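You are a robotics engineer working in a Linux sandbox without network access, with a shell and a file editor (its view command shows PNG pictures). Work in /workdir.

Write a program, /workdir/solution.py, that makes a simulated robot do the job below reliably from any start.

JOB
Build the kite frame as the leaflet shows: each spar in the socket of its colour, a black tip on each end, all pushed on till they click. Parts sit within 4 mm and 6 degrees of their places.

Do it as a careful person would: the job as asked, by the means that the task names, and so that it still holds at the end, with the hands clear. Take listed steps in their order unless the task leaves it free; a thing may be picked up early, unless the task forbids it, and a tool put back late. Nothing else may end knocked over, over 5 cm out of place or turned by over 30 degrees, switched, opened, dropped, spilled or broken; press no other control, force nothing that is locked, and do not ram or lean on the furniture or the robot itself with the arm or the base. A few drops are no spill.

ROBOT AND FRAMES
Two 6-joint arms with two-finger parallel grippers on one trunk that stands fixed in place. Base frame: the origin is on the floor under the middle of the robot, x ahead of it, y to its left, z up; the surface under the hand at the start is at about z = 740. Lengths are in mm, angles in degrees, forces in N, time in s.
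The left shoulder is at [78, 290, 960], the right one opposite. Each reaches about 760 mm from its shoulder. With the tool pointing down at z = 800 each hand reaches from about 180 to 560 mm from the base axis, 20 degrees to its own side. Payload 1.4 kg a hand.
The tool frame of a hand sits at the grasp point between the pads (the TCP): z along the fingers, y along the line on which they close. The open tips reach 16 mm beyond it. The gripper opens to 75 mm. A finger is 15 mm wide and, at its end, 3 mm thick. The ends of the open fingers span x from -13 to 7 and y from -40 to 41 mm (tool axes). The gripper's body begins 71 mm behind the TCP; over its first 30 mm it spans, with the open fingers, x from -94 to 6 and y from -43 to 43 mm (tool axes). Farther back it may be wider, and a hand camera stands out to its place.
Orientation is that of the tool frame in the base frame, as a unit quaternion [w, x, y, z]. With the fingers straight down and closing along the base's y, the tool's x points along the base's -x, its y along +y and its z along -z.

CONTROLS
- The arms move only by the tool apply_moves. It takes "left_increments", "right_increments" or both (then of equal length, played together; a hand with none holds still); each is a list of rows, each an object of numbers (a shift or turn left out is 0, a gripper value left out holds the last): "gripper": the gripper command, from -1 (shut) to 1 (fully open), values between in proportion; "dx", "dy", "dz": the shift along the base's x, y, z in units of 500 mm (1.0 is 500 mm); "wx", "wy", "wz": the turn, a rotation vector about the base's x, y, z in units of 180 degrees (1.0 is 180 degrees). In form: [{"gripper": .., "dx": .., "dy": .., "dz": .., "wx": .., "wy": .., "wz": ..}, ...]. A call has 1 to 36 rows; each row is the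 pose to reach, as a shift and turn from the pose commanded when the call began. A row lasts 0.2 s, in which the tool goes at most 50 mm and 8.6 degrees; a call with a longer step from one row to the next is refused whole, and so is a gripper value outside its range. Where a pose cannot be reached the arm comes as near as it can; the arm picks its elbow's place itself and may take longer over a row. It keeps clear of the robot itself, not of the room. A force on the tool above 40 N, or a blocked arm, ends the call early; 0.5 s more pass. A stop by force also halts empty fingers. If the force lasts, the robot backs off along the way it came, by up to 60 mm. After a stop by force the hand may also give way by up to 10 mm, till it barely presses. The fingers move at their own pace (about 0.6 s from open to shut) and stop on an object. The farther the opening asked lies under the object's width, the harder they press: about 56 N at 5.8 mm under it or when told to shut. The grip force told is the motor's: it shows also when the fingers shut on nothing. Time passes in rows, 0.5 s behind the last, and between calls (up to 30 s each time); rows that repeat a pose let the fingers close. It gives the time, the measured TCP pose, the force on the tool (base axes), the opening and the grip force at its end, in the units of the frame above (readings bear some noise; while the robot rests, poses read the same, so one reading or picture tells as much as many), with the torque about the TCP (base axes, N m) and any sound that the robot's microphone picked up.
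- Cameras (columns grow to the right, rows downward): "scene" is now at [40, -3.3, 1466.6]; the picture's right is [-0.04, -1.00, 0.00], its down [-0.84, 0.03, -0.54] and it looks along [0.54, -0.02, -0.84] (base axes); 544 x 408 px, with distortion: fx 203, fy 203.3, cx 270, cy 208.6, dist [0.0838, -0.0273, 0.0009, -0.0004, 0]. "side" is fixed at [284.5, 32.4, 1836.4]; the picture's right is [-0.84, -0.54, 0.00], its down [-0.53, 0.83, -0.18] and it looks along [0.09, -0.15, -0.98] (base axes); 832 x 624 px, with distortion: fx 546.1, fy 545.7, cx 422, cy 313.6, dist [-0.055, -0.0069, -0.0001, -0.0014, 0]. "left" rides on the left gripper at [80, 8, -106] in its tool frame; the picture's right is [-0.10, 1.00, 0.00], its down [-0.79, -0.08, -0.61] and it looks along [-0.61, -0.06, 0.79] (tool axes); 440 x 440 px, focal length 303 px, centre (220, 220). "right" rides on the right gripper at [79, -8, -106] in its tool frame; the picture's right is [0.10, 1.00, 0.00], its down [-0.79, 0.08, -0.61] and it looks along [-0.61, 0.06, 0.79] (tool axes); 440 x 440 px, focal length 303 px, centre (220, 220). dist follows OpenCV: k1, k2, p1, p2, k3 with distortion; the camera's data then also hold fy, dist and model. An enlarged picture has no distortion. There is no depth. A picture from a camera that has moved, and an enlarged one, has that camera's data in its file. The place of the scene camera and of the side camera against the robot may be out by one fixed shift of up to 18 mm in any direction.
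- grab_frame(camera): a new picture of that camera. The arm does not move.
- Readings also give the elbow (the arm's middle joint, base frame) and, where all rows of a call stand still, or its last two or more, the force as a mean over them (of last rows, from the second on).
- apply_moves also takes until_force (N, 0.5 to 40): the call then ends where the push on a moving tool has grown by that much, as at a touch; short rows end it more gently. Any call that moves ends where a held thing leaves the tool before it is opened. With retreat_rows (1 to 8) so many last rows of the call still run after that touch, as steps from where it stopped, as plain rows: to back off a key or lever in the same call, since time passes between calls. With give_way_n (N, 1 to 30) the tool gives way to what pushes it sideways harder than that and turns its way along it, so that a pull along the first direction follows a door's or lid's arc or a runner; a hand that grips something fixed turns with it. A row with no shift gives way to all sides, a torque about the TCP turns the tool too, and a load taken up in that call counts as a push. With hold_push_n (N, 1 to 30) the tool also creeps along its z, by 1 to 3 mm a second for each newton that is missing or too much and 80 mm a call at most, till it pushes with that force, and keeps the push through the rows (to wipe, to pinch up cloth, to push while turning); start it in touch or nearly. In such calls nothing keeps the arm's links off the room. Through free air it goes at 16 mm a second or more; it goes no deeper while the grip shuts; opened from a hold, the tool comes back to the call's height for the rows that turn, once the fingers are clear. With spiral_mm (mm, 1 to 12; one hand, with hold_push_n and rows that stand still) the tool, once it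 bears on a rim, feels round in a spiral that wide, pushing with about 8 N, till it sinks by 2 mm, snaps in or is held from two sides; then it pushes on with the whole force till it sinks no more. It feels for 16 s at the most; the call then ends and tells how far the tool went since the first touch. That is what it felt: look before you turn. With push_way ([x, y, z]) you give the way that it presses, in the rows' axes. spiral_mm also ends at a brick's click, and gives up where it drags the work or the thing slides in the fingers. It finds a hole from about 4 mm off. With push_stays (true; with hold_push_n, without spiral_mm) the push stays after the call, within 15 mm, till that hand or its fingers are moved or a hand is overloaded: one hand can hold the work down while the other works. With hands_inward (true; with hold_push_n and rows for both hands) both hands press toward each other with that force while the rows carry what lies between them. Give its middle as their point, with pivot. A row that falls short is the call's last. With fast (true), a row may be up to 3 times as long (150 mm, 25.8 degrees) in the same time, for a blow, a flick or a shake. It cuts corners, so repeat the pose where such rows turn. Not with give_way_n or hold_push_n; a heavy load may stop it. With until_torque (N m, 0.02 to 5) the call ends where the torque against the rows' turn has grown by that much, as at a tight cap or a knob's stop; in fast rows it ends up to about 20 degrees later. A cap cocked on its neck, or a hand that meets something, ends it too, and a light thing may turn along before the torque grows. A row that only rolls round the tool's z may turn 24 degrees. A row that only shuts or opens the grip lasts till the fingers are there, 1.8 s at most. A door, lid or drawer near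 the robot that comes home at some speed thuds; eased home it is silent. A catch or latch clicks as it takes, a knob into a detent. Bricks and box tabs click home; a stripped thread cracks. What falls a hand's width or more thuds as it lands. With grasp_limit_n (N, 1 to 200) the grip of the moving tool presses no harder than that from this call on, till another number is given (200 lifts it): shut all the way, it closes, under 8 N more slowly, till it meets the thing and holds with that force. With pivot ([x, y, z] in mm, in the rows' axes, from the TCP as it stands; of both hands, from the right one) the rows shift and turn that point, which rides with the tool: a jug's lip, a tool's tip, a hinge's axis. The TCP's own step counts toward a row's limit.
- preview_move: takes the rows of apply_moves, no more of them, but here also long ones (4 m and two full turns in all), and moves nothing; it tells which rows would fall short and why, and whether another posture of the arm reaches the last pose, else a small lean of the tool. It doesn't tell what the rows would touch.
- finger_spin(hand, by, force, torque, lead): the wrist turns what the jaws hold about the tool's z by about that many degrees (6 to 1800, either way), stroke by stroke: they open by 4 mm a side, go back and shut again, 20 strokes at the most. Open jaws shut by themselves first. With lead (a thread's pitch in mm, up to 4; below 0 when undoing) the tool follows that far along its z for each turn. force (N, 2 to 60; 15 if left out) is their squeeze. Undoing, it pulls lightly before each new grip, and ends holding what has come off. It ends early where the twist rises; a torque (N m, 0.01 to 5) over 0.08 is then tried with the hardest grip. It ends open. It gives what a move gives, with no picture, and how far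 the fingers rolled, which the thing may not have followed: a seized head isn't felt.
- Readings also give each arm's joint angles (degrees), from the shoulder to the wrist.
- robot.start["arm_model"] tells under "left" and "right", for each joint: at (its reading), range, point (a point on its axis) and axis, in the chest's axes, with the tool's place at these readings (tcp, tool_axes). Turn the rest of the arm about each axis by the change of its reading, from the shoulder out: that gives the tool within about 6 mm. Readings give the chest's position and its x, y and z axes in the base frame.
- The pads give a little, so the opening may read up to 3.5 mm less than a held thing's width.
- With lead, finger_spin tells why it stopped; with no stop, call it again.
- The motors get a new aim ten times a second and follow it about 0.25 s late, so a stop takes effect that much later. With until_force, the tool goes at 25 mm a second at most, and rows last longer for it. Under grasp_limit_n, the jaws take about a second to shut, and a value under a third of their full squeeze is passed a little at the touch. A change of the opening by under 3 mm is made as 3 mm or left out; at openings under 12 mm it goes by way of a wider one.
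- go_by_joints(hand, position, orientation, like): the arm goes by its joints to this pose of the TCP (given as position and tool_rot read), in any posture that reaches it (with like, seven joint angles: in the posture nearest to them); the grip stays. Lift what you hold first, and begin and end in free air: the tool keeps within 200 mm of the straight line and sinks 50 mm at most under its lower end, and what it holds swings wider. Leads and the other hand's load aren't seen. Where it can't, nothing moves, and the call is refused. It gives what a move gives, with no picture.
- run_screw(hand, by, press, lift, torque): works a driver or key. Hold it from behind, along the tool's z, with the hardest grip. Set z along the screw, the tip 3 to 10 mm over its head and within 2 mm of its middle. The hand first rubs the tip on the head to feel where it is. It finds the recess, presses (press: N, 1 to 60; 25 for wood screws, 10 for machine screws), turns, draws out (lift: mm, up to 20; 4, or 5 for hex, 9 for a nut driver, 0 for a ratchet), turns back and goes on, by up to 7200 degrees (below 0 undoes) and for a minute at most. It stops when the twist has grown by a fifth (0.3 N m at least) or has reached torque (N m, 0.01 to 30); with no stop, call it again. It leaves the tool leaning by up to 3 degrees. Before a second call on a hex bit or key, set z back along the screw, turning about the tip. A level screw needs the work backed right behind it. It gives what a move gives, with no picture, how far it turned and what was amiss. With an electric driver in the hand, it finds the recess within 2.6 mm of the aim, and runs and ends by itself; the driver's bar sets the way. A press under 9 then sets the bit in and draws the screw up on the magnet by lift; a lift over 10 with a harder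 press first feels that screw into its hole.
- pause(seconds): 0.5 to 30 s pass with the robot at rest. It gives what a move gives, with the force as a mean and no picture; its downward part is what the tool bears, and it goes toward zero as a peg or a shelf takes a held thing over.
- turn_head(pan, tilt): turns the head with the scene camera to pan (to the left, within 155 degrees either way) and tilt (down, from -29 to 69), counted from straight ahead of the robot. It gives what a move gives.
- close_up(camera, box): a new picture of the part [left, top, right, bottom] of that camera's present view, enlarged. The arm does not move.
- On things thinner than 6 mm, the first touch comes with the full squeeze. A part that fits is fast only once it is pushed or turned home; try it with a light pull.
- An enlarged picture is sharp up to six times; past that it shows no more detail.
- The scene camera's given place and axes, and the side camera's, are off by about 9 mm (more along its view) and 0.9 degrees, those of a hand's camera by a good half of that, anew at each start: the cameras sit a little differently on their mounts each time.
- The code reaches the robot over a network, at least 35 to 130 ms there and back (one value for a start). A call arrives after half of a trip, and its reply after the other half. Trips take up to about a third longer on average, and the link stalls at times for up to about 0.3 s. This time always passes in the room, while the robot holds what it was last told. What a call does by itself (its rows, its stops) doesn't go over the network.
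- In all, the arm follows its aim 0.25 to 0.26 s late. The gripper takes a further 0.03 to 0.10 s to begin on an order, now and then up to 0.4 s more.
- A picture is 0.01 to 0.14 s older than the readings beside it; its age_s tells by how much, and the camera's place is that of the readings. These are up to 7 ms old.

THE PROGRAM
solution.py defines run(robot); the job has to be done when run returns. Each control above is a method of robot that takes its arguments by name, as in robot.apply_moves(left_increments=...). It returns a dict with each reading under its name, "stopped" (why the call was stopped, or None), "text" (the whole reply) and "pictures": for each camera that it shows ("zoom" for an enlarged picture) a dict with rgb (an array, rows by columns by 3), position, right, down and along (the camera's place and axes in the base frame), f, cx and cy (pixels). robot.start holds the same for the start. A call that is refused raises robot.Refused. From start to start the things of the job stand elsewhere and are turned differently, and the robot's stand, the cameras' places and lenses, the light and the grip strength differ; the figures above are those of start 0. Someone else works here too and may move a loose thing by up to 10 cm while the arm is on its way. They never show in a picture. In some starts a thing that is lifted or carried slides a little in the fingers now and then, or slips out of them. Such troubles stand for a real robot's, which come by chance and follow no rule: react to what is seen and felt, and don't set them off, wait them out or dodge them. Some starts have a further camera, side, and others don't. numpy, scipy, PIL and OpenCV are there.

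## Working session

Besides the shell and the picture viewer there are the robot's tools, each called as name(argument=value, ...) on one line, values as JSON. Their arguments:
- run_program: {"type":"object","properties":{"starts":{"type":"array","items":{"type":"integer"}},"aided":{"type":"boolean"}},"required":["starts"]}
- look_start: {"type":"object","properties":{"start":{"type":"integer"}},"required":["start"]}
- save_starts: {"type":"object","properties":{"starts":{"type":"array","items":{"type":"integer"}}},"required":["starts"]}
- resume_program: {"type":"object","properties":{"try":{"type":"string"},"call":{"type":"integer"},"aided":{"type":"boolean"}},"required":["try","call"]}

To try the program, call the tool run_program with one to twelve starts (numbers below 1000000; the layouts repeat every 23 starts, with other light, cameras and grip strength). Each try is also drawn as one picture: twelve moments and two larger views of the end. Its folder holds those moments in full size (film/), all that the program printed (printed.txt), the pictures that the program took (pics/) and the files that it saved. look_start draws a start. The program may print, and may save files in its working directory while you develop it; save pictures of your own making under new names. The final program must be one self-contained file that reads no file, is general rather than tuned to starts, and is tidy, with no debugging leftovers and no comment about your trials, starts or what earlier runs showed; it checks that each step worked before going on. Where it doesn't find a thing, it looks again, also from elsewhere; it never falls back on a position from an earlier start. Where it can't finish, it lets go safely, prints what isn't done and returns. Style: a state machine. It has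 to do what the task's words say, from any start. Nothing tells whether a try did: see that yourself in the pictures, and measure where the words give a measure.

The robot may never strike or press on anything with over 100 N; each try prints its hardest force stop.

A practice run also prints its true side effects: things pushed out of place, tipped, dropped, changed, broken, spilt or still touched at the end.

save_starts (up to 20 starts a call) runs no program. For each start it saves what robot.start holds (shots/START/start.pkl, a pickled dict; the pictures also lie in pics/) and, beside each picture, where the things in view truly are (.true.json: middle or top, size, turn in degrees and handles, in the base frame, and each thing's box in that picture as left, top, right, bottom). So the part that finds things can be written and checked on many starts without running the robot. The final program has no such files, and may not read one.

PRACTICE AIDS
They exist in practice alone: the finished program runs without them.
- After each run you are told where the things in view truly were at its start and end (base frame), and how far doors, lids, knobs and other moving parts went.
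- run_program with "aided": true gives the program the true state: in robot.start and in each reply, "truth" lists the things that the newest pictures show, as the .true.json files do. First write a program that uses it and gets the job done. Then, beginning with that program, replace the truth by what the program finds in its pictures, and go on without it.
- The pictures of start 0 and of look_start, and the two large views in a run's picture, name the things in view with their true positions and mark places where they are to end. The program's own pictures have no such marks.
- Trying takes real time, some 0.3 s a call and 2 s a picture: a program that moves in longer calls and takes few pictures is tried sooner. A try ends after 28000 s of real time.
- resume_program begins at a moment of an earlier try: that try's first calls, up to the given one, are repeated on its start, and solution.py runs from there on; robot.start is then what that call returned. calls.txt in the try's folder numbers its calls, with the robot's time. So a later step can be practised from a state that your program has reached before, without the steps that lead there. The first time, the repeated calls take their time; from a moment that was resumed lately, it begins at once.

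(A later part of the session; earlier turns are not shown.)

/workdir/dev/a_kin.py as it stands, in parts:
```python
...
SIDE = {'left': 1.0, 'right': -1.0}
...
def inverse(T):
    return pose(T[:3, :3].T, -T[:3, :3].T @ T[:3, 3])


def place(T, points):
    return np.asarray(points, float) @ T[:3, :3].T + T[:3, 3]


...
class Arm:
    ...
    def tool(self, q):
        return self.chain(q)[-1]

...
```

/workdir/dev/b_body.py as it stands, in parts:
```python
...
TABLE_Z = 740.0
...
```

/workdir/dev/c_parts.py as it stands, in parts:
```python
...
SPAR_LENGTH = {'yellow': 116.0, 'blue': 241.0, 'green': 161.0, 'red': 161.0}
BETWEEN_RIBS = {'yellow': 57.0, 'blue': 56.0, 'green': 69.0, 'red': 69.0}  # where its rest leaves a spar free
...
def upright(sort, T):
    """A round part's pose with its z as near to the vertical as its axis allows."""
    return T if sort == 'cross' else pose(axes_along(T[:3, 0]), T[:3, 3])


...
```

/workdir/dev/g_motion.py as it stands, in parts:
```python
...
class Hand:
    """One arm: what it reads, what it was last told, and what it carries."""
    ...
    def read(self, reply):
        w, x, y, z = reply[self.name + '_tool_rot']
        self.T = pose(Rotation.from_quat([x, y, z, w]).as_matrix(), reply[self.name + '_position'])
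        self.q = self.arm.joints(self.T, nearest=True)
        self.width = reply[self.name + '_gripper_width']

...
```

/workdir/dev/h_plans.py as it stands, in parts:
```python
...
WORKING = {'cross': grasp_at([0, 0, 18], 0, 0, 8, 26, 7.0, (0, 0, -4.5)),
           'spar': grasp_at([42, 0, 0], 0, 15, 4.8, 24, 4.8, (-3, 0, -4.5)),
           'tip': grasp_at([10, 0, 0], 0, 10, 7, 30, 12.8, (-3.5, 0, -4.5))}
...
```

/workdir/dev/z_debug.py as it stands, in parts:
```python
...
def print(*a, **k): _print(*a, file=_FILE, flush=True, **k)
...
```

```bash
cd /workdir/dev; cat t36.py; cat vlib.py | head -40; cat d_shapes.py
```

```text
# predicted vs gauged in-hand offset
exec(open('/workdir/dev/vlib.py').read())
acc={'spar':[],'tip':[]}
for d in sorted(sum((glob.glob(f'/workdir/runs/{r}*') for r in sys.argv[1:]),[])):
    D=pickle.load(open(d+'/tracks.pkl','rb')); V,TR,M=D['views'],D['tracks'],D['moves']; st=pickle.load(open(d+'/start.pkl','rb')); arm=Hand('right',st).arm
    lastv=None
    for i,t in enumerate(TR):
        nm='spar' if t['name'] in SPAR_LENGTH else t['name']
        if t['state']=='pick' and nm!='cross': lastv=t['view']
        if t['state']=='present' and t['spread']==8 and nm in acc and lastv is not None:
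            near=max([u for u in TR if u['view']==lastv],key=lambda u:u['support']); far=max([u for u in TR if u['view']<lastv and u['spread']==32 and u['state']=='pick'][-2:],key=lambda u:(u['view'],u['support']))
            ms=[m for m in M if m['call']>=V[lastv]['call']][:2]
            meant=inverse(WORKING[nm].T); P=upright(nm,near['T'])
            o=[(inverse(meant)@inverse(arm.tool(m['after']['right'][1]))@P) for m in ms]
            g=inverse(meant)@inverse(V[t['view']]['tools']['right'][0])@t['T']; f=inverse(P)@upright(nm,far['T'])
            row=[f[0,3],f[2,3],o[0][0,3],o[0][2,3],o[1][0,3],o[1][2,3],g[0,3],g[2,3],np.degrees(np.arcsin(o[1][2,0])),np.degrees(np.arcsin(g[2,0])),np.degrees(np.arcsin(P[2,0])),place(P,SORTS[nm].middle)[2]-TABLE_Z-SORTS[nm].lying]; lastv=None
            if t['support']>.6: acc[nm].append(row)
print('far-near x z | slid x z | gripped x z | gauge x z | pitch pred, gauge, on table | height')
for k,a in acc.items():
    a=np.array(a); print(k,len(a)); print(a.mean(0).round(1)); print(a.std(0).round(1)); print(' gauge-pred x',(a[:,6]-a[:,4]).mean().round(1),(a[:,6]-a[:,4]).std().round(1),'corr with z',np.corrcoef(a[:,6]-a[:,4],a[:,7]-a[:,5])[0,1].round(2),np.polyfit(a[:,7]-a[:,5],a[:,6]-a[:,4],1))
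print(np.array(acc['tip']).round(0)[:40:2])
import json,pickle,glob,time,sys,os
for f in ('a_kin','b_body','c_parts','d_shapes','e_vision','f_calib','f_find','g_motion','h_plans'): exec(open(f'/workdir/dev/{f}.py').read())
from PIL import Image
np.set_printoptions(precision=2,suppress=True,linewidth=200)
def loadpic(f):
    d=json.load(open(f[:-4]+'.json')); d['rgb']=np.array(Image.open(f).convert('RGB')); return d
def draw(view,items,others=(),s=2,gam=.7):
    im=cv2.resize(((view.rgb/255)**gam*255).astype(np.uint8),None,fx=s,fy=s,interpolation=cv2.INTER_CUBIC)
    C=inverse(view.T)
    for shape,T,col in items:
        o=Outline(view,shape,C@T,[(a,C@b) for a,b in others]); px,n=o.seen(view,C@T)
        for p,k in zip(px,o.outer):
            cv2.circle(im,tuple(int(round(x)) for x in ((p+.5)*s-.5)*4),4,col if k else (255,255,0),-1,cv2.LINE_AA,2)
    return im
def sheet(ims,cols,f='/workdir/pics/m.png'):
    h=max(i.shape[0] for i in ims); w=max(i.shape[1] for i in ims); M=np.zeros((h*-(-len(ims)//cols),w*cols,3),np.uint8)
    for k,i in enumerate(ims): M[k//cols*h:k//cols*h+i.shape[0],k%cols*w:k%cols*w+i.shape[1]]=i
    Image.fromarray(M).save(f)
def toolT(r,h):
    q=r[h+'_tool_rot']; return pose(Rotation.from_quat([q[1],q[2],q[3],q[0]]).as_matrix(),r[h+'_position'])
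def dirn(a): return turn(EZ,a)@EX
def resid(v,shape,T,others=(),acc=None):
    """per-edge residual in mm (outward positive), keyed by (kind,s,r,rim/side)"""
    C=inverse(v.T); Tc=C@T; o=Outline(v,shape,Tc,[(a,C@b) for a,b in others])
    tg,n,c=find_edges(v,o,Tc,5); px,_=o.seen(v,Tc); m=((tg-px)*n).sum(1)*place(Tc,o.points)[:,2]/v.f
    acc={} if acc is None else acc
    for p,t,k,mi,ci,ou in zip(o.points,o.tangents,o.kinds,m,c,o.outer):
        if ci<.3: continue
        if shape is SHAPES['cross']:
            R=turn(EZ,-SOCKET_YAW[k]); p=R@p; t=R@t
        r=np.hypot(p[1],p[2])
        key=(str(k),'rim',round(p[0],1),round(r,1),bool(ou)) if abs(t[0])<1e-3 else (str(k),'side',int(p[0]//8*8),round(r*2)/2,bool(ou))
        acc.setdefault(key,[]).append(mi)
    return acc
def presid(acc):
    for k in sorted(acc):
        if len(acc[k])>3: print('   ',[x if not isinstance(x,np.floating) else float(x) for x in k],len(acc[k]),'%.2f +- %.2f'%(np.median(acc[k]),np.std(acc[k])))
def runpic(run,n):
    """picture number n of a run, with the readings before it"""
    log=pickle.load(open(f'/workdir/runs/{run}/log.pkl','rb')); f=glob.glob(f'/workdir/runs/{run}/pics/{n:03d}_*.png')[0]

# ------------------------------------------------- shapes as a camera sees them
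class Shape:
    """Convex solids, each of one kind of surface, and the rims and sides of those that are round."""

    def __init__(self):
        self.solids, self.rims, self.sides = [], [], []

    def block(self, kind, corners):
        planes = np.unique(ConvexHull(corners).equations.round(4), axis=0)
        self.solids.append((kind, planes))
        return self

    def box(self, kind, low, high):
        return self.block(kind, np.array(list(itertools.product(*zip(low, high))), float))

    def lathe(self, kind, profile, T=np.eye(4), rims=True):
        """Adds a body of revolution about the x of T; the profile lists (distance along, radius)."""
        angles = np.linspace(0, 2 * np.pi, 24, endpoint=False)
        for (s0, r0), (s1, r1) in zip(profile, profile[1:]):
            if s1 > s0:
                self.block(kind, place(T, [[s, r * np.cos(a), r * np.sin(a)]
                                           for s, r in ((s0, r0), (s1, r1)) for a in angles]))
                if s1 - s0 > 1.2:
                    self.sides.append((kind, T, s0, r0, s1, r1))
        self.rims += [(kind, T, s, r) for s, r in profile if rims]
        return self

    def edges(self, eye, spacing):
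        """Points on the rims and on the sides' outlines as seen from `eye`, with tangents and kinds."""
        points, tangents, kinds = [], [], []

        def add(kind, T, local, along):
            points.append(place(T, local))
            tangents.append(unit(along) @ T[:3, :3].T)
            kinds.extend([kind] * len(local))

        for kind, T, s, r in self.rims:
            a = np.linspace(0, 2 * np.pi, max(8, int(2 * np.pi * r / spacing)), endpoint=False)
            add(kind, T, np.column_stack([s + 0 * a, r * np.cos(a), r * np.sin(a)]),
                np.column_stack([0 * a, -np.sin(a), np.cos(a)]))
        for kind, T, s0, r0, s1, r1 in self.sides:
            x, y, z = place(inverse(T), eye)
            cosine = (r0 + (r1 - r0) * (x - s0) / (s1 - s0)) / max(np.hypot(y, z), 1e-6)
            count = max(1, round((s1 - s0) / spacing))
            for sign in (-1, 1) if abs(cosine) < 1 else ():
                a = np.arctan2(z, y) + sign * np.arccos(cosine)
                start, end = (np.array([s, r * np.cos(a), r * np.sin(a)]) for s, r in ((s0, r0), (s1, r1)))
                part = (np.arange(count)[:, None] + 0.5) / count
                add(kind, T, start + part * (end - start), np.tile(end - start, (count, 1)))
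        return np.vstack(points), np.vstack(tangents), np.array(kinds)


def cast(bodies, rays):
    """What rays from the origin meet first among (shape, pose) pairs: its kind and its distance."""
    nearest, kinds = np.full(len(rays), np.inf), np.full(len(rays), 'nothing')
    for shape, T in bodies:
        eye, ways = inverse(T)[:3, 3], rays @ T[:3, :3]
        for kind, planes in shape.solids:
            slope = ways @ planes[:, :3].T
            slope[slope == 0] = 1e-12
            reach = -(planes[:, :3] @ eye + planes[:, 3]) / slope
            enter = np.where(slope < 0, reach, 0).max(1)
            hit = (enter < np.where(slope > 0, reach, np.inf).min(1)) & (enter < nearest)
            nearest[hit], kinds[hit] = enter[hit], kind
    return kinds, nearest


def cross_shape():
    shape = Shape().box('white', (-13, -13, -10), (13, 13, 10)).box('white', (-11, -4, 10), (11, 4, 24))
    for colour, yaw in SOCKET_YAW.items():
        shape.lathe(colour, [(13, SOCKET_RADIUS), (SOCKET_MOUTH, SOCKET_RADIUS), (SOCKET_MOUTH, 5.4)],
                    pose(turn(EZ, yaw)))
    return shape


def spar_shape(colour):
    shape = Shape().lathe(colour, PLUG_PROFILE)
    return shape.lathe('wood', [(PLUG_PROFILE[-1][0], 3.0), (95, 3.0)], rims=False)


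def finger_shape(opening):
    """Both fingers, a little too large, as things that hide others."""
    shape = Shape()
    corners = np.array([[8, 0, 17], [-4, 0, 17], [8, 4, 17], [-4, 4, 17], [8, 0, -48], [8, 26, -48],
                        [-72, 0, -48], [-72, 20, -48]], float) + [0, opening / 2 - 0.3, 0]
    shape.block('finger', corners).block('finger', corners * [1, -1, 1])
    return shape.box('finger', (-94, -68, -80), (6, 68, -48))


SOCKET_RADIUS = 8.5
PLUG_PROFILE = [(0, 2.1), (1.5, 3.4), (16, 3.4), (16, 5.0), (27, 5.0), (27, 3.1), (56, 3.1)]
TIP_PROFILE = [(0, 4.95), (0, 6.55), (0.5, 7.0), (16.5, 7.0), (18, 4.2), (20, 4.2), (21.5, 7.0), (24.5, 6.5), (26, 3.0)]
END_PROFILE = [(-70, 3.0), (-1.2, 3.0), (0, 1.9)]
SHAPES = {colour: spar_shape(colour) for colour in SPAR_LENGTH}
SHAPES.update(cross=cross_shape(), tip=Shape().lathe('black', TIP_PROFILE), end=Shape().lathe('wood', END_PROFILE))
del SHAPES['end'].rims[0], SHAPES['tip'].rims[2]  # these do not show as edges
```

```bash
cd /workdir/dev; cat e_vision.py f_calib.py f_find.py
```

```text
# ------------------------------------------------------------------ vision
TABLE_TINT = np.array([0.20, -0.37])
PLAIN = {'wood': 0, 'black': 3}  # kinds that stand out by sharp edges rather than by colour, and how far these lie outside


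def step(x):
    return 1 / (1 + np.exp(-np.clip(x, -30, 30)))


def sample(image, pixels):
    """Interpolated values of an image at a two-dimensional array of pixel positions."""
    return cv2.remap(image, np.asarray(pixels, np.float32), None, cv2.INTER_LINEAR, borderMode=cv2.BORDER_REPLICATE)


def table_tint(rgb):
    """The table top's red and blue against its green, as logarithms, in a picture that shows it."""
    values = np.log(np.asarray(rgb, float).reshape(-1, 3) + 1)
    tint = values[:, [0, 2]] - values[:, [1]]
    wood = (np.abs(tint - TABLE_TINT) < (0.2, 0.15)).all(1) & (values[:, 1] > 4)
    return np.median(tint[wood], axis=0) if wood.mean() > 0.03 else TABLE_TINT


class View:
    """A picture without distortion, with its camera's pose and what kind of surface each pixel shows."""

    def __init__(self, picture, tint, offset=(0, 0, 0)):
        axes = np.column_stack([picture['right'], picture['down'], picture['along']])
        self.T = pose(Rotation.from_matrix(axes).as_matrix(), np.add(picture['position'], offset))
        self.rgb = np.asarray(picture['rgb'], np.float32)
        self.f, self.centre = float(picture['f']), np.array([picture['cx'], picture['cy']], float)
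        self.size = np.array(self.rgb.shape[1::-1])
        self.tint, self.maps = tint, {}

    def project(self, points):
        """Pixels of points given in the camera's own frame."""
        return self.centre + self.f * points[..., :2] / np.maximum(points[..., 2:], 1.0)

    def rays(self, pixels):
        return unit(np.concatenate([(pixels - self.centre) / self.f, np.ones_like(pixels[..., :1])], -1))

    def inside(self, pixels, border=0):
        return ((pixels >= border) & (pixels <= self.size - 1 - border)).all(-1)

    def balanced(self, blur):
        """The picture, blurred and freed of its camera's colour cast."""
        return cv2.GaussianBlur(self.rgb, (0, 0), blur) * np.exp(np.insert(TABLE_TINT - self.tint, 1, 0)).astype(np.float32)

    def kind(self, name):
        """How surely each pixel shows the named kind of surface, from 0 to 1."""
        if not self.maps:
            r, g, b = np.log(self.balanced(0.9) + 2).transpose(2, 0, 1)
            dim = np.log(self.balanced(1.4) + 2)
            warmth, redness = dim[..., 0] - dim[..., 2], dim[..., 0] - dim[..., 1]
            wood = step((r - b - 0.33) / 0.04) * step((g - b - 0.15) / 0.04) * step((0.95 - g + b) / 0.08)
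            self.maps = {
                'red': step((r - g - 0.72) / 0.08),
                'green': step((g - r - 0.25) / 0.08) * step((g - b - 0.1) / 0.05),
                'blue': step((b - r - 0.25) / 0.08) * step((b - g - 0.1) / 0.05),
                'yellow': step((g - b - 0.9) / 0.08) * step((0.6 - r + g) / 0.05),
                'wood': wood * step((0.42 - np.abs(r - g)) / 0.03) * step((r - g - 0.03) / 0.03),
                'black': step((0.42 - np.abs(warmth)) / 0.04) * step((0.22 - np.abs(redness)) / 0.04)
                * step((4.85 - dim[..., 1]) / 0.1),
                'table': step((TABLE_TINT.sum() + 0.085 - 2 * redness + warmth) / 0.02) * step((warmth - 0.3) / 0.04),
                'brown': step((redness - 0.33) / 0.03) * step((4.6 - dim[..., 1]) / 0.1)}
        return self.maps[name]


class Outline:
    """The edges of a shape that a view should show, the shape standing at T in the camera's frame."""

    def __init__(self, view, shape, T, others):
        scale = view.f / max(T[2, 3], 30.0)
        points, tangents, kinds = shape.edges(inverse(T)[:3, 3], max(1.0, 5 / scale))
        self.points, self.tangents = points, tangents
        pixels, normals = self.seen(view, T)
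        bodies = [(shape, T)] + list(others)
        clear = cast(bodies, view.rays(pixels))[1] > np.linalg.norm(place(T, points), axis=1) - 0.7
        gap = max(2.0, 0.3 * scale) * normals
        behind, ahead = (cast(bodies, view.rays(pixels + sign * gap))[0] for sign in (-1, 1))
        keep = clear & ((behind == kinds) | (ahead == kinds)) & (behind != 'finger') & (ahead != 'finger')
        self.points, self.kinds = points[keep], kinds[keep]
        self.tangents = (tangents * np.where(behind == kinds, 1, -1)[:, None])[keep]
        self.outer = (behind != ahead)[keep]
        self.plain = self.outer | (self.kinds == 'black')  # the edges that a picture should show clearly

    def seen(self, view, T):
        """Pixels of the edge points and their normals, which point out of the shape."""
        points = place(T, self.points)
        pixels = view.project(points)
        along = unit(view.project(points + 0.1 * self.tangents @ T[:3, :3].T) - pixels)
        return pixels, along[:, ::-1] * [1, -1]


def find_edges(view, outline, T, reach):
    """The likeliest edge within `reach` pixels of each outline point: its pixel, normal and certainty."""
    pixels, normals = outline.seen(view, T)
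    scale = view.f / max(T[2, 3], 30.0)
    pad = int(max(6, 3.5 * scale)) if 'black' in outline.kinds else 6  # the rim of a black part mirrors the table
    steps = np.arange(-int(reach) - 1 - pad, int(reach) + 2 + pad)
    lines = pixels[:, None] + steps[:, None] * normals[:, None]
    along = normals[:, None, ::-1] * [1, -1] * np.clip(0.7 * scale, 3, 6)
    colours = np.mean([sample(view.rgb, lines + k * along) for k in np.linspace(-1, 1, 7)], axis=0)
    own = np.zeros(lines.shape[:2], np.float32)
    for kind in set(outline.kinds):
        own[outline.kinds == kind] = sample(view.kind(kind), lines[outline.kinds == kind])

    def at(values, offset):
        return values[:, pad + offset:values.shape[1] - pad + offset]

    slope = (at(colours, 1) - at(colours, -1)) - 0.2 * (at(colours, 4) - at(colours, -4))
    sharp = np.linalg.norm(slope, axis=2) / (at(colours, 0).mean(2) + 40)
    grain = np.clip(3 * np.percentile(sharp, 35), 0.025, 0.07)
    inner, outer = np.max([at(own, -depth) for depth in range(3, pad + 1, 3)], axis=0), at(own, 3)
    fits = np.where(outline.outer[:, None], inner * (1 - outer), 0.6 * inner * outer)
    fits = np.where((outline.kinds == 'wood')[:, None], at(own, -3) * (1 - 0.3 * outer), fits)
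    fits = np.where((outline.kinds == 'black')[:, None], inner * (1 - 0.25 * outer), fits)
    peak = (sharp >= np.roll(sharp, 1, 1)) & (sharp >= np.roll(sharp, -1, 1)) & view.inside(at(lines, 0), 4)
    peak[:, [0, -1]] = False
    certainty = peak * fits * sharp ** 3 / (sharp ** 3 + grain ** 3)
    steps = steps[pad:-pad]
    best = (certainty * np.exp(-0.7 * (steps / reach) ** 2)).argmax(1).clip(1, len(steps) - 2)
    rows = np.arange(len(best))
    before, here, after = (sharp[rows, best + k] for k in (-1, 0, 1))
    offset = steps[best] + np.clip(0.5 * (after - before) / np.maximum(2 * here - before - after, 1e-6), -1, 1)
    return pixels + offset[:, None] * normals, normals, certainty[rows, best]


def nudged(T, change):
    """A pose shifted and turned about its own origin by six numbers (mm, radians)."""
    return pose(rot(change[3:]) @ T[:3, :3], T[:3, 3] + change[:3])


def difference(A, B):
    return np.concatenate([A[:3, 3] - B[:3, 3], rotvec(A[:3, :3] @ B[:3, :3].T)])


def fit_edges(view, outline, T, prior, weight, reaches):
    """Draws a pose onto the picture's edges; gives it with its information matrix and its support."""
    for reach in reaches:
        targets, normals, certainty = find_edges(view, outline, T, reach)
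        for _ in range(3):
            points = place(T, outline.points)
            pixels = view.project(points)
            miss = ((targets - pixels) * normals).sum(1)
            pull = np.column_stack([normals * view.f, -(normals * (pixels - view.centre)).sum(1)]) / points[:, 2:]
            J = np.hstack([pull, np.cross(points - T[:3, 3], pull)])
            spread = max(0.7, 0.25 * reach)
            trust = certainty / (1 + (miss / spread) ** 2) / spread ** 2
            information = J.T @ (trust[:, None] * J)
            T = nudged(T, np.linalg.solve(information + weight, J.T @ (trust * miss) - weight @ difference(T, prior)))
    counted = outline.plain & view.inside(pixels, 5)
    support = (certainty * (np.abs(miss) < 1.6))[counted].sum() / max((0.55 + 0.45 * outline.outer)[counted].sum(), 25)
    return T, information, support


def edge_fields(view, kinds, blur, stride, margin):
    """Per kind of surface, two thinned-out maps that tell where its edges run and which way they face."""
    fields = {}
    for kind in kinds:
        if kind in PLAIN:
            light = np.log(cv2.GaussianBlur(view.rgb.mean(2), (0, 0), 1.0) + 40)
            light -= cv2.GaussianBlur(light, (0, 0), 2.5)
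            slope = (cv2.Sobel(light, -1, 1, 0) + 1j * cv2.Sobel(light, -1, 0, 1)) / 8
            near = cv2.dilate(view.kind(kind), np.ones((int(PLAIN[kind] * blur) * 2 + 5,) * 2))
            field = slope ** 2 / (np.abs(slope) ** 2 + 0.005 ** 2) * near / 3
        else:
            field = (cv2.Sobel(view.kind(kind), -1, 1, 0) + 1j * cv2.Sobel(view.kind(kind), -1, 0, 1)) / -8
        pair = cv2.GaussianBlur(np.dstack([field.real, field.imag]).astype(np.float32), (0, 0), blur) * 2.5 * blur
        pair = np.dstack([np.clip(pair, -1, 1), np.full(pair.shape[:2], -0.2, np.float32)])[::stride, ::stride]
        fields[kind] = np.pad(pair, ((margin, margin), (margin, margin), (0, 0)))
    return fields


def rough_poses(view, outline, prior, spread, tilt):
    """For each of some distances, the pose near the prior whose outline, slid over the picture, matches it best."""
    middle = place(prior, outline.points.mean(0))
    scale = view.f / middle[2]
    blur = float(np.clip(0.6 * scale, 2.0, 6.0))
    stride = int(blur)
    span = int(min(spread * scale, 260) / stride) + 1
    chosen = np.flatnonzero(outline.plain)
    chosen = chosen[::len(chosen) // 70 + 1]
    fields = edge_fields(view, set(outline.kinds[chosen]), blur, stride, 2 * span)
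    offsets = np.arange(-span, span + 1) * stride
    penalty = 0.08 * (offsets[:, None] ** 2 + offsets ** 2) / (spread * scale) ** 2
    ray, found = unit(middle), collections.defaultdict(list)
    for spin, depth in itertools.product(np.linspace(-tilt, tilt, 2 * int(tilt / 3.5) + 3), (-0.6, 0, 0.6)):
        R = turn(ray, spin)
        T = pose(R, middle + depth * min(spread, 25) * ray - R @ middle) @ prior
        pixels, normals = outline.seen(view, T)
        score = np.zeros((2 * span + 1, 2 * span + 1), np.float32)
        for i in chosen:
            field, (nx, ny) = fields[outline.kinds[i]], normals[i]
            u, v = np.round(pixels[i] / stride).astype(int) + span
            window = field[max(v, 0):v + 2 * span + 1, max(u, 0):u + 2 * span + 1]
            if min(u, v) >= 0 and window.shape[:2] == score.shape:
                facing = (nx * nx - ny * ny, 2 * nx * ny) if outline.kinds[i] in PLAIN else (nx, ny)
                score += window @ np.array([*facing, 1], np.float32)
        score = score / len(chosen) - penalty - 0.02 * (spin / tilt) ** 2
        v, u = np.unravel_index(score.argmax(), score.shape)
        towards = view.rays(view.project(middle) + [offsets[u], offsets[v]])
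        found[depth].append((score[v, u], pose(None, (towards - ray) * np.linalg.norm(middle)) @ T))
    return [max(poses, key=lambda item: item[0])[1] for poses in found.values()], blur


Fit = collections.namedtuple('Fit', 'T information support')
SURE = 0.45  # the share of an outline that has to lie on edges for a thing to count as seen


def track(view, shape, expected, spread, tilt, others=()):
    """Finds a shape within about `spread` mm and `tilt` degrees of where it is expected (base frame)."""
    to_camera = inverse(view.T)
    prior = to_camera @ expected
    others = [(other, to_camera @ T) for other, T in others]
    if prior[2, 3] < 30:
        return Fit(expected, np.zeros((6, 6)), 0.0)
    outline = Outline(view, shape, prior, others)
    if outline.outer.sum() < 8:
        return Fit(expected, np.zeros((6, 6)), 0.0)
    weight = np.diag(np.repeat([3 / spread, 3 / np.radians(tilt)], 3) ** 2)
    starts, blur = rough_poses(view, outline, prior, spread, tilt)
    fits = []
    for T in starts:
        for reaches in ((3 * blur, 2 * blur), (1.5 * blur, 4), (3, 2.5)):
            outline = Outline(view, shape, T, others)
            if outline.outer.sum() < 8:
                break
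            T, information, support = fit_edges(view, outline, T, prior, weight, reaches)
        else:
            fits.append(Fit(view.T @ T, information, support))
    return max(fits, key=lambda fit: fit.support, default=Fit(expected, np.zeros((6, 6)), 0.0))


def fingertip(view, expected):
    """The pixel of a fingertip's apex near the expected one, or None unless a clean grey wedge stands before wood."""
    zoom = view.f / 300
    offsets = np.arange(-65, 65, 0.25) * zoom
    colours = sample(view.balanced(0.8 * zoom), np.dstack(np.meshgrid(offsets, offsets)) + expected)
    warmth = colours[..., 0] - colours[..., 2]
    behind = cv2.morphologyEx(cv2.blur(warmth, (9, 9)), cv2.MORPH_CLOSE, np.ones((1, 141)))
    count, labels, stats, _ = cv2.connectedComponentsWithStats(((warmth < 0.6 * behind) & (behind > 12)).astype(np.uint8))
    for label in np.argsort(-stats[1:, cv2.CC_STAT_AREA])[:3] + 1:
        finger, top = labels == label, stats[label, cv2.CC_STAT_TOP]
        if 16 <= top < len(offsets) - 70:
            widths = finger[[top + 12, top + 32, top + 64]].sum(1) / 4
            if ((widths > (6, 9.5, 15)) & (widths < (11, 17, 27))).all():
                return expected + [offsets[0] + np.flatnonzero(finger[top + 6]).mean() * 0.25 * zoom, offsets[top]]
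    return None


def camera_error(view, tool, opening):
    """How far a hand's camera truly sits from its given place (tool axes), or None if that cannot be seen."""
    apexes = place(inverse(view.T) @ tool, FINGER_APEX * [[1, -1, 1], [1, 1, 1]] + np.outer([-1, 1], EY) * opening / 2)
    pixels = [fingertip(view, pixel) for pixel in view.project(apexes)]
    if any(pixel is None for pixel in pixels):
        return None
    across = [np.eye(3) - np.outer(ray, ray) for ray in view.rays(np.array(pixels))]
    error = np.linalg.solve(sum(across), sum(P @ apex for P, apex in zip(across, apexes)))
    if np.abs(view.project(apexes - error) - pixels).max() > view.f / 120 or np.linalg.norm(error) > 32:
        return None
    return tool[:3, :3].T @ view.T[:3, :3] @ error


# ---------------------------------------------------- finding things on the table
LYING_Z = TABLE_Z + 15
Blob = collections.namedtuple('Blob', 'spot thickness length')


def hidden(eye, points, balls):
    """Which points the balls hide from an eye."""
    ways = unit(points - eye)
    balls = balls[np.linalg.norm(balls[:, :3] - eye, axis=1) > balls[:, 3] + 35]
    towards = balls[:, :3] - eye
    along = np.maximum(ways @ towards.T, 0)
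    return ((towards ** 2).sum(1) - along ** 2 < balls[:, 3] ** 2).any(-1)


def blobs(view, kind, covers):
    """Patches of one kind of surface that lie on the table or on a rest, with their sizes in mm."""
    mask = (view.kind(kind) > 0.5).astype(np.uint8)
    mask = cv2.morphologyEx(mask, cv2.MORPH_CLOSE, np.ones((3, 3), np.uint8))
    count, labels, stats, centres = cv2.connectedComponentsWithStats(mask)
    inward = cv2.distanceTransform(mask, cv2.DIST_L2, 5)
    ground = np.maximum(view.kind('wood'), view.kind('brown'))
    eye, found = view.T[:3, 3], []
    for label in np.flatnonzero(stats[1:, cv2.CC_STAT_AREA] > 25) + 1:
        ray = view.rays(centres[label])
        way = view.T[:3, :3] @ ray
        distance = (LYING_Z - eye[2]) / min(way[2], -1e-3)
        spot, mm = eye + distance * way, distance * ray[2] / view.f
        if not (100 < spot[0] < 830 and abs(spot[1]) < 640) or hidden(eye, spot, covers):
            continue
        patch = labels == label
        if patch[[0, -1]].any() or patch[:, [0, -1]].any():
            continue
        outward = cv2.distanceTransform((~patch).astype(np.uint8), cv2.DIST_L2, 3) * mm
        ring = (outward > 7) & (outward < 16)
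        if ring.any() and ground[ring].mean() > 0.4:
            length = max(cv2.minAreaRect(np.argwhere(patch).astype(np.float32))[1]) * mm
            found.append(Blob(spot, (2 * inward[patch].max() - 1) * mm, length))
    return found


def recognise(view, name, spot, spread, others=()):
    """The best fit of a part that lies near a spot, turned any way; None if nothing there looks like it."""
    middle = shift(*-SORTS[name if name in SORTS else 'spar'].middle)
    fit = max((track(view, SHAPES[name], pose(turn(EZ, yaw), spot) @ middle, spread, 17, others) for yaw in range(0, 360, 30)),
              key=lambda fit: fit.support)
    return fit if fit.support > SURE + 0.17 * (name == 'tip') else None


def sightings(view, covers):
    """Names and places of all that looks like a part in a view."""
    found, sockets = [], []
    for colour in SPAR_LENGTH:
        for blob in blobs(view, colour, covers):
            if 4.5 < blob.thickness < (14.5 if blob.length > 36 else 11.5) and 24 < blob.length < 75:
                found.append((colour, blob.spot))
            elif 11.5 < blob.thickness < 24:
                sockets.append((colour, blob.spot))
    for _, spot in sockets:
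        near = {colour: other for colour, other in sockets if np.linalg.norm(other - spot) < 70}
        if len(near) > 1:
            found.append(('cross', np.mean(list(near.values()), axis=0)))
    return found + [('tip', blob.spot) for blob in blobs(view, 'black', covers)
                    if 6.5 < blob.thickness < 20 and 11 < blob.length < 40]


class TableMap:
    """Where the table top is bare, as the cameras have last seen it."""
    CELL, CORNER = 5.0, np.array([100.0, -650.0])

    def __init__(self):
        cells = np.stack(np.meshgrid(np.arange(140), np.arange(261), indexing='ij'), -1)
        self.points = np.dstack([self.CORNER + self.CELL * cells, np.full(cells.shape[:2], TABLE_Z + 6)])
        self.layers = collections.defaultdict(lambda: np.zeros(cells.shape[:2], int))  # 1 bare, -1 taken, 0 unseen

    def update(self, camera, view, covers):
        pixels = view.project(place(inverse(view.T), self.points))
        seen = view.inside(pixels) & ~hidden(view.T[:3, 3], self.points, covers)
        self.layers[camera][seen] = np.where(sample(view.kind('table'), pixels) > 0.5, 1, -1)[seen]

    def distances(self, balls):
        """For each cell the distance to the nearest rest, table edge or one of the balls."""
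        layers = np.array(list(self.layers.values()))
        bare = ((layers.min(0) >= 0) & (layers.max(0) > 0)).astype(np.uint8)
        bare = cv2.morphologyEx(cv2.medianBlur(bare, 3), cv2.MORPH_OPEN, np.ones((5, 5)))
        bare[[0, -1]] = bare[:, [0, -1]] = 0
        for ball in balls:
            bare[np.linalg.norm(self.points[..., :2] - ball[:2], axis=-1) < ball[3] + 3] = 0
        return (cv2.distanceTransform(bare, cv2.DIST_L2, 5) - cv2.distanceTransform(1 - bare, cv2.DIST_L2, 5)) * self.CELL

    def room(self, distances, balls):
        """The least room around those of the balls (or stacks of them) that are low enough to meet things."""
        cells = np.round((balls[..., :2] - self.CORNER) / self.CELL).astype(int).clip(0, np.array(distances.shape) - 1)
        room = distances[cells[..., 0], cells[..., 1]] - balls[..., 3]
        return np.where(balls[..., 2] - balls[..., 3] < CLUTTER_Z, room, np.inf).min(-1)
```

```bash
cd /workdir/dev; cat > t39.py <<'EOF'
# fetch grasps: where the part lay in the tool by the readings, when the fingers shut
exec(open('/workdir/dev/vlib.py').read())
rows=[]
for d in sorted(sum((glob.glob(f'/workdir/runs/{r}*') for r in sys.argv[1:]),[])):
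    D=pickle.load(open(d+'/tracks.pkl','rb')); V,TR,M=D['views'],D['tracks'],D['moves']; st=pickle.load(open(d+'/start.pkl','rb')); arms={n:Hand(n,st).arm for n in SIDE}
    for i,m in enumerate(M):
        if m['state']!='pick' or 'after' not in m: continue
        h=list(m['rows'])[0]
        if len(m['rows'][h])!=2 or not (M[i-1]['after'][h][2]-m['after'][h][2]>4): continue
        ts=[t for t in TR if t['state']=='pick' and V[t['view']]['call']<=m['call']]
        t=max([u for u in ts if u['view']==ts[-1]['view']],key=lambda u:u['support']); nm='spar' if t['name'] in SPAR_LENGTH else t['name']
        if nm=='cross': continue
        P=upright(nm,t['T']); T0=arms[h].tool(m['before'][h][1]); Ta=arms[h].tool(m['before'][h][0]); Tn=arms[h].tool(M[i-1]['before'][h][1]); Tna=arms[h].tool(M[i-1]['before'][h][0])
        op=M[i-1]['after'][h][2]
        pt=[BETWEEN_RIBS.get(t['name'],13),0,0]
        c=place(inverse(T0)@P,pt); 
        working=abs(P[2,3]-TABLE_Z)<14 and h=='right' and abs(op-WORKING[nm].opening)<1.5 and M[i+3]['state']=='present' if i+3<len(M) else True
        if working: continue
        lag=(inverse(T0)@Ta)[:3,3]-(inverse(Tn)@Tna)[:3,3]
        rows.append((nm,op>35,d[-3:],h,t['name'],m['after'][h][2],c,lag,np.degrees(np.arcsin(T0[2,0])),place(inverse(V[t['view']]['tools'][h][0])@P,pt)))
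for key in (('spar',False),('tip',True),('tip',False)):
    R=[r for r in rows if r[:2]==key]
    if not R: continue
    c=np.array([r[6] for r in R]); print(key,len(R),'in tool',c.mean(0),c.std(0),'lag',np.mean([r[7] for r in R],0),np.std([r[7] for r in R],0))
    for r in sorted(R,key=lambda r:-r[6][2])[:8]+[r for r in R if r[5]<2]: print('   ',r[2:6],r[6],r[7],'pitch %.0f'%r[8],r[9])
EOF
export OMP_NUM_THREADS=1 OPENBLAS_NUM_THREADS=1; python3 t39.py 031
```

```text
('spar', False) 85 in tool [-7.64 -0.51  9.64] [9.43 1.81 2.59] lag [ 0.95 -0.46  2.73] [1.76 1.8  3.42]
    ('114', 'right', 'green', 4.3) [-3.   -1.1  15.85] [ 2.87 -0.89  5.66] pitch -10 [-6.58  0.77 34.47]
    ('124', 'right', 'red', 4.1) [ 2.58 -0.5  14.51] [ 4.56 -0.6   4.78] pitch -19 [-4.08  0.49 32.16]
    ('124', 'right', 'yellow', 0.0) [ 1.67  0.36 14.33] [2.84 0.32 4.32] pitch -17 [-2.65  1.56 34.31]
    ('124', 'right', 'yellow', 4.1) [-4.56  0.09 14.21] [-0.1   0.44  0.29] pitch -17 [-2.85 -0.67 43.11]
    ('122', 'right', 'red', 4.2) [ 0.98 -1.75 14.01] [ 1.49 -1.51  2.75] pitch -27 [-3.18 -0.49 39.86]
    ('122', 'right', 'blue', 4.2) [ 0.48 -0.86 14.  ] [ 1.61 -0.77  4.96] pitch -9 [-2.62 -1.69 32.83]
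    ('114', 'right', 'yellow', 4.0) [ 0.43 -0.75 13.76] [ 0.98 -0.31  2.27] pitch -18 [-0.21  1.93 40.59]
    ('118', 'right', 'yellow', 4.3) [ 3.42  1.18 13.54] [4.3  0.7  2.08] pitch -30 [-2.2   1.64 36.37]
    ('113', 'right', 'yellow', 0.0) [ 1.6  -0.31 13.48] [ 2.73 -0.08  4.28] pitch -4 [-3.27 -0.25 32.44]
    ('124', 'right', 'yellow', 0.0) [ 1.67  0.36 14.33] [2.84 0.32 4.32] pitch -17 [-2.65  1.56 34.31]
('tip', True) 48 in tool [ 2.7  -0.13 11.43] [1.49 1.23 1.81] lag [ 0.58 -0.16  0.76] [1.56 1.25 1.82]
    ('118', 'left', 'tip', 0.0) [ 5.7  -6.92 17.01] [ 3.79 -7.47  6.67] pitch -19 [ 0.91  2.79 36.36]
    ('123', 'left', 'tip', 0.0) [ 5.46 -0.45 15.65] [ 3.08 -0.46  5.93] pitch -11 [-2.23  0.69 33.34]
    ('113', 'left', 'tip', 25.2) [ 3.6   0.91 14.74] [1.34 0.61 3.34] pitch -28 [-1.9   0.78 38.3 ]
    ('123', 'left', 'tip', 25.6) [ 2.42 -0.24 14.18] [ 1.46 -0.59  3.78] pitch -28 [-0.71  0.88 32.86]
    ('116', 'left', 'tip', 25.5) [ 4.62 -1.   14.16] [ 2.29 -0.89  3.4 ] pitch -20 [ 3.29 -0.64 35.38]
    ('124', 'right', 'tip', 25.2) [ 4.98  2.16 13.9 ] [3.43 1.8  2.29] pitch -28 [-0.41  1.07 36.31]
    ('114', 'right', 'tip', 24.8) [ 5.84  0.52 13.18] [3.76 0.68 1.98] pitch -35 [ 1.37  3.84 34.54]
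    ('121', 'right', 'tip', 25.0) [ 3.8  -0.4  12.96] [ 1.16 -0.37  2.01] pitch -20 [ 3.45  5.78 34.67]
    ('118', 'left', 'tip', 0.0) [ 5.7  -6.92 17.01] [ 3.79 -7.47  6.67] pitch -19 [ 0.91  2.79 36.36]
    ('123', 'left', 'tip', 0.0) [ 5.46 -0.45 15.65] [ 3.08 -0.46  5.93] pitch -11 [-2.23  0.69 33.34]
('tip', False) 6 in tool [-0.45  1.23 13.83] [2.76 0.91 3.64] lag [1.4  0.89 3.56] [1.57 0.73 2.19]
    ('118', 'left', 'tip', 12.7) [ 3.44  2.04 18.35] [2.89 1.44 2.  ] pitch -48 [ 2.39 -0.35 42.09]
    ('118', 'left', 'tip', 12.5) [ 1.81  1.22 17.86] [2.21 0.82 1.98] pitch -42 [-1.26 -2.63 41.64]
    ('123', 'left', 'tip', 12.4) [-0.18  1.09 15.96] [0.21 0.65 0.36] pitch -20 [-2.26 -0.43 44.  ]
    ('121', 'right', 'tip', 13.0) [-4.73  2.58 10.39] [-1.04  2.1   5.66] pitch 13 [-8.14 -0.14 30.69]
    ('121', 'right', 'tip', 12.9) [ 0.04  0.73 10.23] [3.43 0.55 5.66] pitch 12 [-3.69  0.08 29.41]
    ('121', 'right', 'tip', 12.9) [-3.06 -0.24 10.17] [ 0.74 -0.22  5.72] pitch 13 [-3.55 -0.57 28.44]
```

```bash
cd /workdir/dev; cat t12.py; cat mock.py | head -70
```

```text
# offline posture optimiser on the production models
exec(open('/workdir/dev/vlib.py').read())
st=pickle.load(open('shots/3/start.pkl','rb')); HL,HR=Hand('left',st),Hand('right',st)
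def ffq(arm,q,F,P):
    sh,el,wr,ha,T=arm.chain(q)
    ac=np.stack([-np.sin(q[:,0]),np.cos(q[:,0]),0*q[:,0]],-1)
    fi=(axis_turns(2,q[:,0])@axis_turns(1,q[:,1]+q[:,2]+q[:,3]))[...,0]
    ax=np.stack([0*ac+EZ,ac,ac,ac,fi,T[:,:3,2]],1); pt=np.stack([0*ac+arm.base,sh,el,wr,ha,ha],1)
    return (ax*np.cross(P[:,None]-pt,F[:,None])).sum(-1)/STIFFNESS
def raygap(c,P,balls):
    d=P-c; L=np.linalg.norm(d,axis=-1,keepdims=True); u=d/L
    v=balls[...,:3]-c[:,None]; t=np.clip((v*u[:,None]).sum(-1),25,L-12)
    return (np.linalg.norm(v-t[...,None]*u[:,None],axis=-1)-balls[...,3]).min(1)
FMAX=float(os.environ.get('FMAX',24))
def margins(x,step):
    sort,col=step; N=len(x); r=np.radians(x[:,3:])
    F=np.tile(np.eye(4),(N,1,1)); F[:,:3,:3]=axis_turns(2,r[:,0])@axis_turns(1,r[:,1])@axis_turns(0,r[:,2])@turn(EZ,-SOCKET_YAW[col]); F[:,:3,3]=x[:,:3]
    Ro=np.tile(np.eye(4),(N,1,1)); Ro[:,:3,:3]=axis_turns(0,r[:,3]); S=F@seat_in_frame(sort,col); P=S@Ro; u=S[:,:3,0]; M=S[:,:3,3]
    fitted=LEAFLET[:LEAFLET.index(step)]; H=WORKING['cross'].T; G=WORKING[sort].T
    part=Part(col if sort=='spar' else 'tip',np.zeros(3))
    BH=Body(HL,7,carry(inverse(H),frame_balls(fitted))); BI=Body(HR,13,carry(inverse(G),part.balls())); BO=Body(HR,30)
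    home=P@shift(-16)@G; look=(home if sort=='spar' else P@shift(8)@G)@shift(z=-55); out=P@shift(12)@G
    TI=[home,out,look,out@shift(z=-55),home@shift(z=-55)]
    qH=HL.arm.joints(F@H); qI=[HR.arm.joints(T) for T in TI]; m={}
    qHf=qH+ffq(HL.arm,qH,FMAX*u,M); qIf=qI[0]+ffq(HR.arm,qI[0],-FMAX*u,M)
    m['jH']=joint_room(qH)-4; m['jI']=np.min([joint_room(q) for q in qI],0)-8; m['jF']=np.minimum(joint_room(qHf)+3,joint_room(qIf))
    qH,qHf,qIf=[np.nan_to_num(q) for q in (qH,qHf,qIf)]; qI=[np.nan_to_num(q) for q in qI]
    hb=carry(F@H,hand_balls(8,1)); fb=carry(F,frame_balls(fitted)); oH,lH,kH=BH.at(qH); Hall=np.concatenate([hb,lH],1)
    ib=hand_balls(26,-1); body=ib[np.r_[4:9,13:len(ib)]]; g=[];gf=[];room=[]
    for T,q in zip(TI,qI):
        o,l,k=BI.at(q); pb=carry(T@inverse(G),part.balls()[1:]); g.append(ball_gap(np.concatenate([carry(T,ib),l,pb],1),Hall))
        gf.append(ball_gap(np.concatenate([carry(T,body),l],1),fb))
        mm=BI.margins(q,BH.at(qH)); room.append(mm[:,:6].min(1))
    m['look']=BI.margins(qI[2],BH.at(qH))[:,6]+18
    m['hands']=np.min(g,0)*.8; m['frame']=np.min(gf,0)
    room.append(BH.margins(qH,BI.at(qI[0]))[:,:6].min(1)); m['room']=np.min(room,0)*.7+10
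    m['wrist']=(np.minimum(ball_gap(kH,BI.at(qI[0])[2])-25,ball_gap(BH.at(qHf)[2],BI.at(qIf)[2]))-155)*.5
    def core(h,q): return np.concatenate([carry(h.arm.tool(q),hand_balls(5,SIDE[h.name])[18:]),link_balls(h.arm,q)[:,:8]],1)
    g=[]; a0,b0=core(HL,qH),core(HR,qI[0]); pl=[]
    for k in (.25,.45,.65,.82,1):
        ql,qr=qH+k*(qHf-qH),qI[0]+k*(qIf-qI[0]); a,b=core(HL,ql),core(HR,qr); g+=[ball_gap(a,b),ball_gap(a,b0),ball_gap(a0,b)]
    m['pass']=(np.min(g,0)-4)*.7
    m['plate']=np.minimum(Body(HR,5).margins(qIf,BH.at(qH))[:,3:6].min(1),Body(HL,5).margins(qHf,BI.at(qI[0]))[:,3:6].min(1))*.7+3
    cI=(P@shift(6)@G@np.array([80,-8,-106,1.]))[:,:3]; cL=(look@np.array([80,-8,-106,1.]))[:,:3]
    m['see']=np.minimum(raygap(cI,M-6*u,hb),raygap(cL,M-8*u,hb))*1.5+5
    m['_ffmm']=np.maximum(np.linalg.norm(HL.arm.tool(qHf)[:,:3,3]-(F@H)[:,:3,3],axis=1),np.linalg.norm(HR.arm.tool(qIf)[:,:3,3]-home[:,:3,3],axis=1))
    m['ff']=(float(os.environ.get('FF',215))-m['_ffmm'])*.5
    m['_down']=np.degrees(np.arccos(-unit(M-cI)[:,2]))
    return m
def score(x,step):
    m=margins(x,step); v=np.nan_to_num(np.array([a for k,a in m.items() if k[0]!='_']),nan=-100)
    return -4*np.log(np.exp(-np.clip(v,-300,40)/4).sum(0))-.03*(x[:,2]-800)-.03*(abs(x[:,4])+abs(x[:,5]))-.01*m['_ffmm']-float(os.environ.get('DN',.06))*np.maximum(m['_down'],50)
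LO=np.array([300,-200,790,-180,-90,-110,-180.]); HI=np.array([620,380,1100,180,90,110,180.])
def solve(step,seed=0,n=100,it=60):
    r=np.random.default_rng(seed); X=r.uniform(LO,HI,(3000,7)); X[:15]=np.clip(np.array(POSTURES[step])+r.normal(size=(15,7))*[40,40,20,12,8,8,12],LO,HI)
    S=score(X,step); k=np.argsort(-S)[:n]; X,S=X[k],S[k]
    for i in range(it):
        a,b,d=(X[r.integers(0,n,n)] for _ in range(3)); best=X[np.argsort(-S)[r.integers(0,max(3,n//5),n)]]
        Y=X+.6*(best-X)+.6*(b-d); Y=np.where(r.random((n,7))<.9,Y,X); Y=np.clip(Y,LO,HI); T=score(Y,step)
        w=T>S; X[w]=Y[w]; S[w]=T[w]
    return X[S.argmax()]
def show(step,x): print(step,'%.1f'%score(x[None],step)[0],tuple(np.round(x).astype(int).tolist()),' '.join(f'{k}={v[0]:.0f}' for k,v in margins(x[None],step).items()),flush=True)
if __name__=='__main__':
  for step in [tuple(a.split(':')) for a in sys.argv[1:]] or LEAFLET:
    show(step,np.array(POSTURES[step],float))
    for seed in range(2): show(step,solve(step,seed))
# kinematic dry run of the whole job on the saved layouts, with vision replaced by the truth
import sys,os,pickle,json,glob,time
src=''.join(open(f'/workdir/dev/{f}.py').read() for f in 'a_kin b_body c_parts d_shapes e_vision f_calib f_find g_motion h_plans k_job l_fit'.split())
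exec(src); np.set_printoptions(precision=0,suppress=True,linewidth=200)
class Refused(Exception): pass
def layout(i):
    th={}
    for f in glob.glob(f'/workdir/shots/{i}/pics/*.true.json'):
        for t in json.load(open(f))['things']: th[(t['name'],tuple(t['centre']))]=t
    return list(th.values())
class Mock:
    Refused=Refused
    def __init__(s,i,rng=None):
        s.start=pickle.load(open(f'/workdir/shots/{i}/start.pkl','rb')); s.r=dict(s.start); s.n=s.pics=s.rows=0; s.things=[]; s.rests=[]; s.held={}; s.min={}
        s.T={h:Hand(h,s.start).T for h in SIDE}
        for t in layout(i):
            c=np.array(t['centre']); n=t['name']
            if n=='centre cross': s.things.append(['cross',pose(turn(EZ,t['yaw']),c-[0,0,7])])
            elif n=='spar tip': s.things.append(['tip',pose(turn(EZ,t['yaw']+90),c)@shift(-13)])
            elif n.endswith(' spar'): s.things.append([n.split()[0],pose(turn(EZ,t['yaw']+90),c)@shift(-t['size'][2]/2)])
            elif n in('spar rest','tip board'): s.rests.append((pose(turn(EZ,t['yaw']),c),np.array(t['size'])/2))
    def apply_moves(s,grasp_limit_n=None,**k):
        s.n+=1
        for key,rows in k.items():
            h=key.split('_')[0]; T0=P=s.T[h]; assert 1<=len(rows)<=36; s.rows+=len(rows)
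            for r in rows:
                T=nudged(T0,np.array([r[a] for a in('dx','dy','dz','wx','wy','wz')])*np.repeat([500,np.pi],3)); d,a=pose_gap(T,P); P=T
                if d>50 or a>8.6: raise Refused(f'step {d:.0f} {a:.1f}')
                assert -1<=r['gripper']<=1
            s.T[h]=T; w=(r['gripper']+1)*37.5
            if h in s.held:
                t,rel,wd=s.held[h]; t[1]=T@rel
                if w>1: del s.held[h]
                else: w=wd
            elif w<1:
                t=min(s.things,key=lambda t:np.linalg.norm(place(t[1],[{'cross':0,'tip':13}.get(t[0],50),0,0])-T[:3,3])); w=s.job.grasp.width; s.held[h]=(t,inverse(T)@t[1],w)
            q=Rotation.from_matrix(T[:3,:3]).as_quat(); s.r.update({h+'_position':T[:3,3],h+'_tool_rot':np.roll(q,1),h+'_gripper_width':w})
        s.r.update(text='',stopped=None); return s.r
    def close_up(s,camera,box): s.pics+=1; return dict(pictures={'zoom':s.start['pictures'][camera]})
    def grab_frame(s,camera): s.pics+=1; return dict(pictures=s.start['pictures'])
def track(view,shape,expected,spread,tilt,others=()):
    name=next(k for k,v in SHAPES.items() if v is shape)
    if name=='end': return Fit(expected,None,1.)
    T=min((t[1] for t in M.things if t[0]==name),key=lambda T:np.linalg.norm(T[:3,3]-expected[:3,3]))
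    return Fit(T,None,1.)
def sightings(view,covers): return [(t[0],place(t[1],SORTS[t[0] if t[0] in SORTS else 'spar'].middle)) for t in M.things if not any(t is v[0] for v in M.held.values())]
def camera_error(*a): return np.zeros(3)
def upd(self,camera,view,covers):
    P=self.points; L=self.layers['x']; L[:]=np.where((P[...,0]>EDGE)&(P[...,0]<720)&(abs(P[...,1])<490),1,-1)
    for T,h in M.rests: L[(abs(place(inverse(T),P))[...,:2]<h[:2]+4).all(-1)]=-1
TableMap.update=upd
def insert(self):
    t=M.held['right'][0]; M.things=[x for x in M.things if x is not t]; return self.release
Job.insert=insert
EDGE=int(os.environ.get('EDGE',260)); V=os.environ.get('V')
_lay=Job.lay;_pick=Job.pick
def lay(self):
    p=self.hand.load; r=_lay(self); room=self.table.room(self.distances(p),carry(p.T,p.balls())); M.log.append(f'({p.spot[0]:.0f},{p.spot[1]:.0f})r{room:.0f}'); return r
def pick(self):
    g=self.grasp; M.log.append(f"{self.hand.name[0].upper()}:{self.part.name[:3]}"+('' if g is WORKING[self.part.sort] else f"/{angle_between(g.T[:3,2],-EZ):.0f}{'b' if g.width==12.8 else ''}")); return _pick(self)
Job.lay=lay;Job.pick=pick
if __name__=='__main__':
  for i in map(int,sys.argv[1:]):
    M=Mock(i); M.log=[]; t=time.time(); M.job=Job(M); M.job.run(); print(i,M.n,'calls',M.pics,'pics',M.rows,'rows %.0fs'%(time.time()-t),' '.join(M.log),flush=True)
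```

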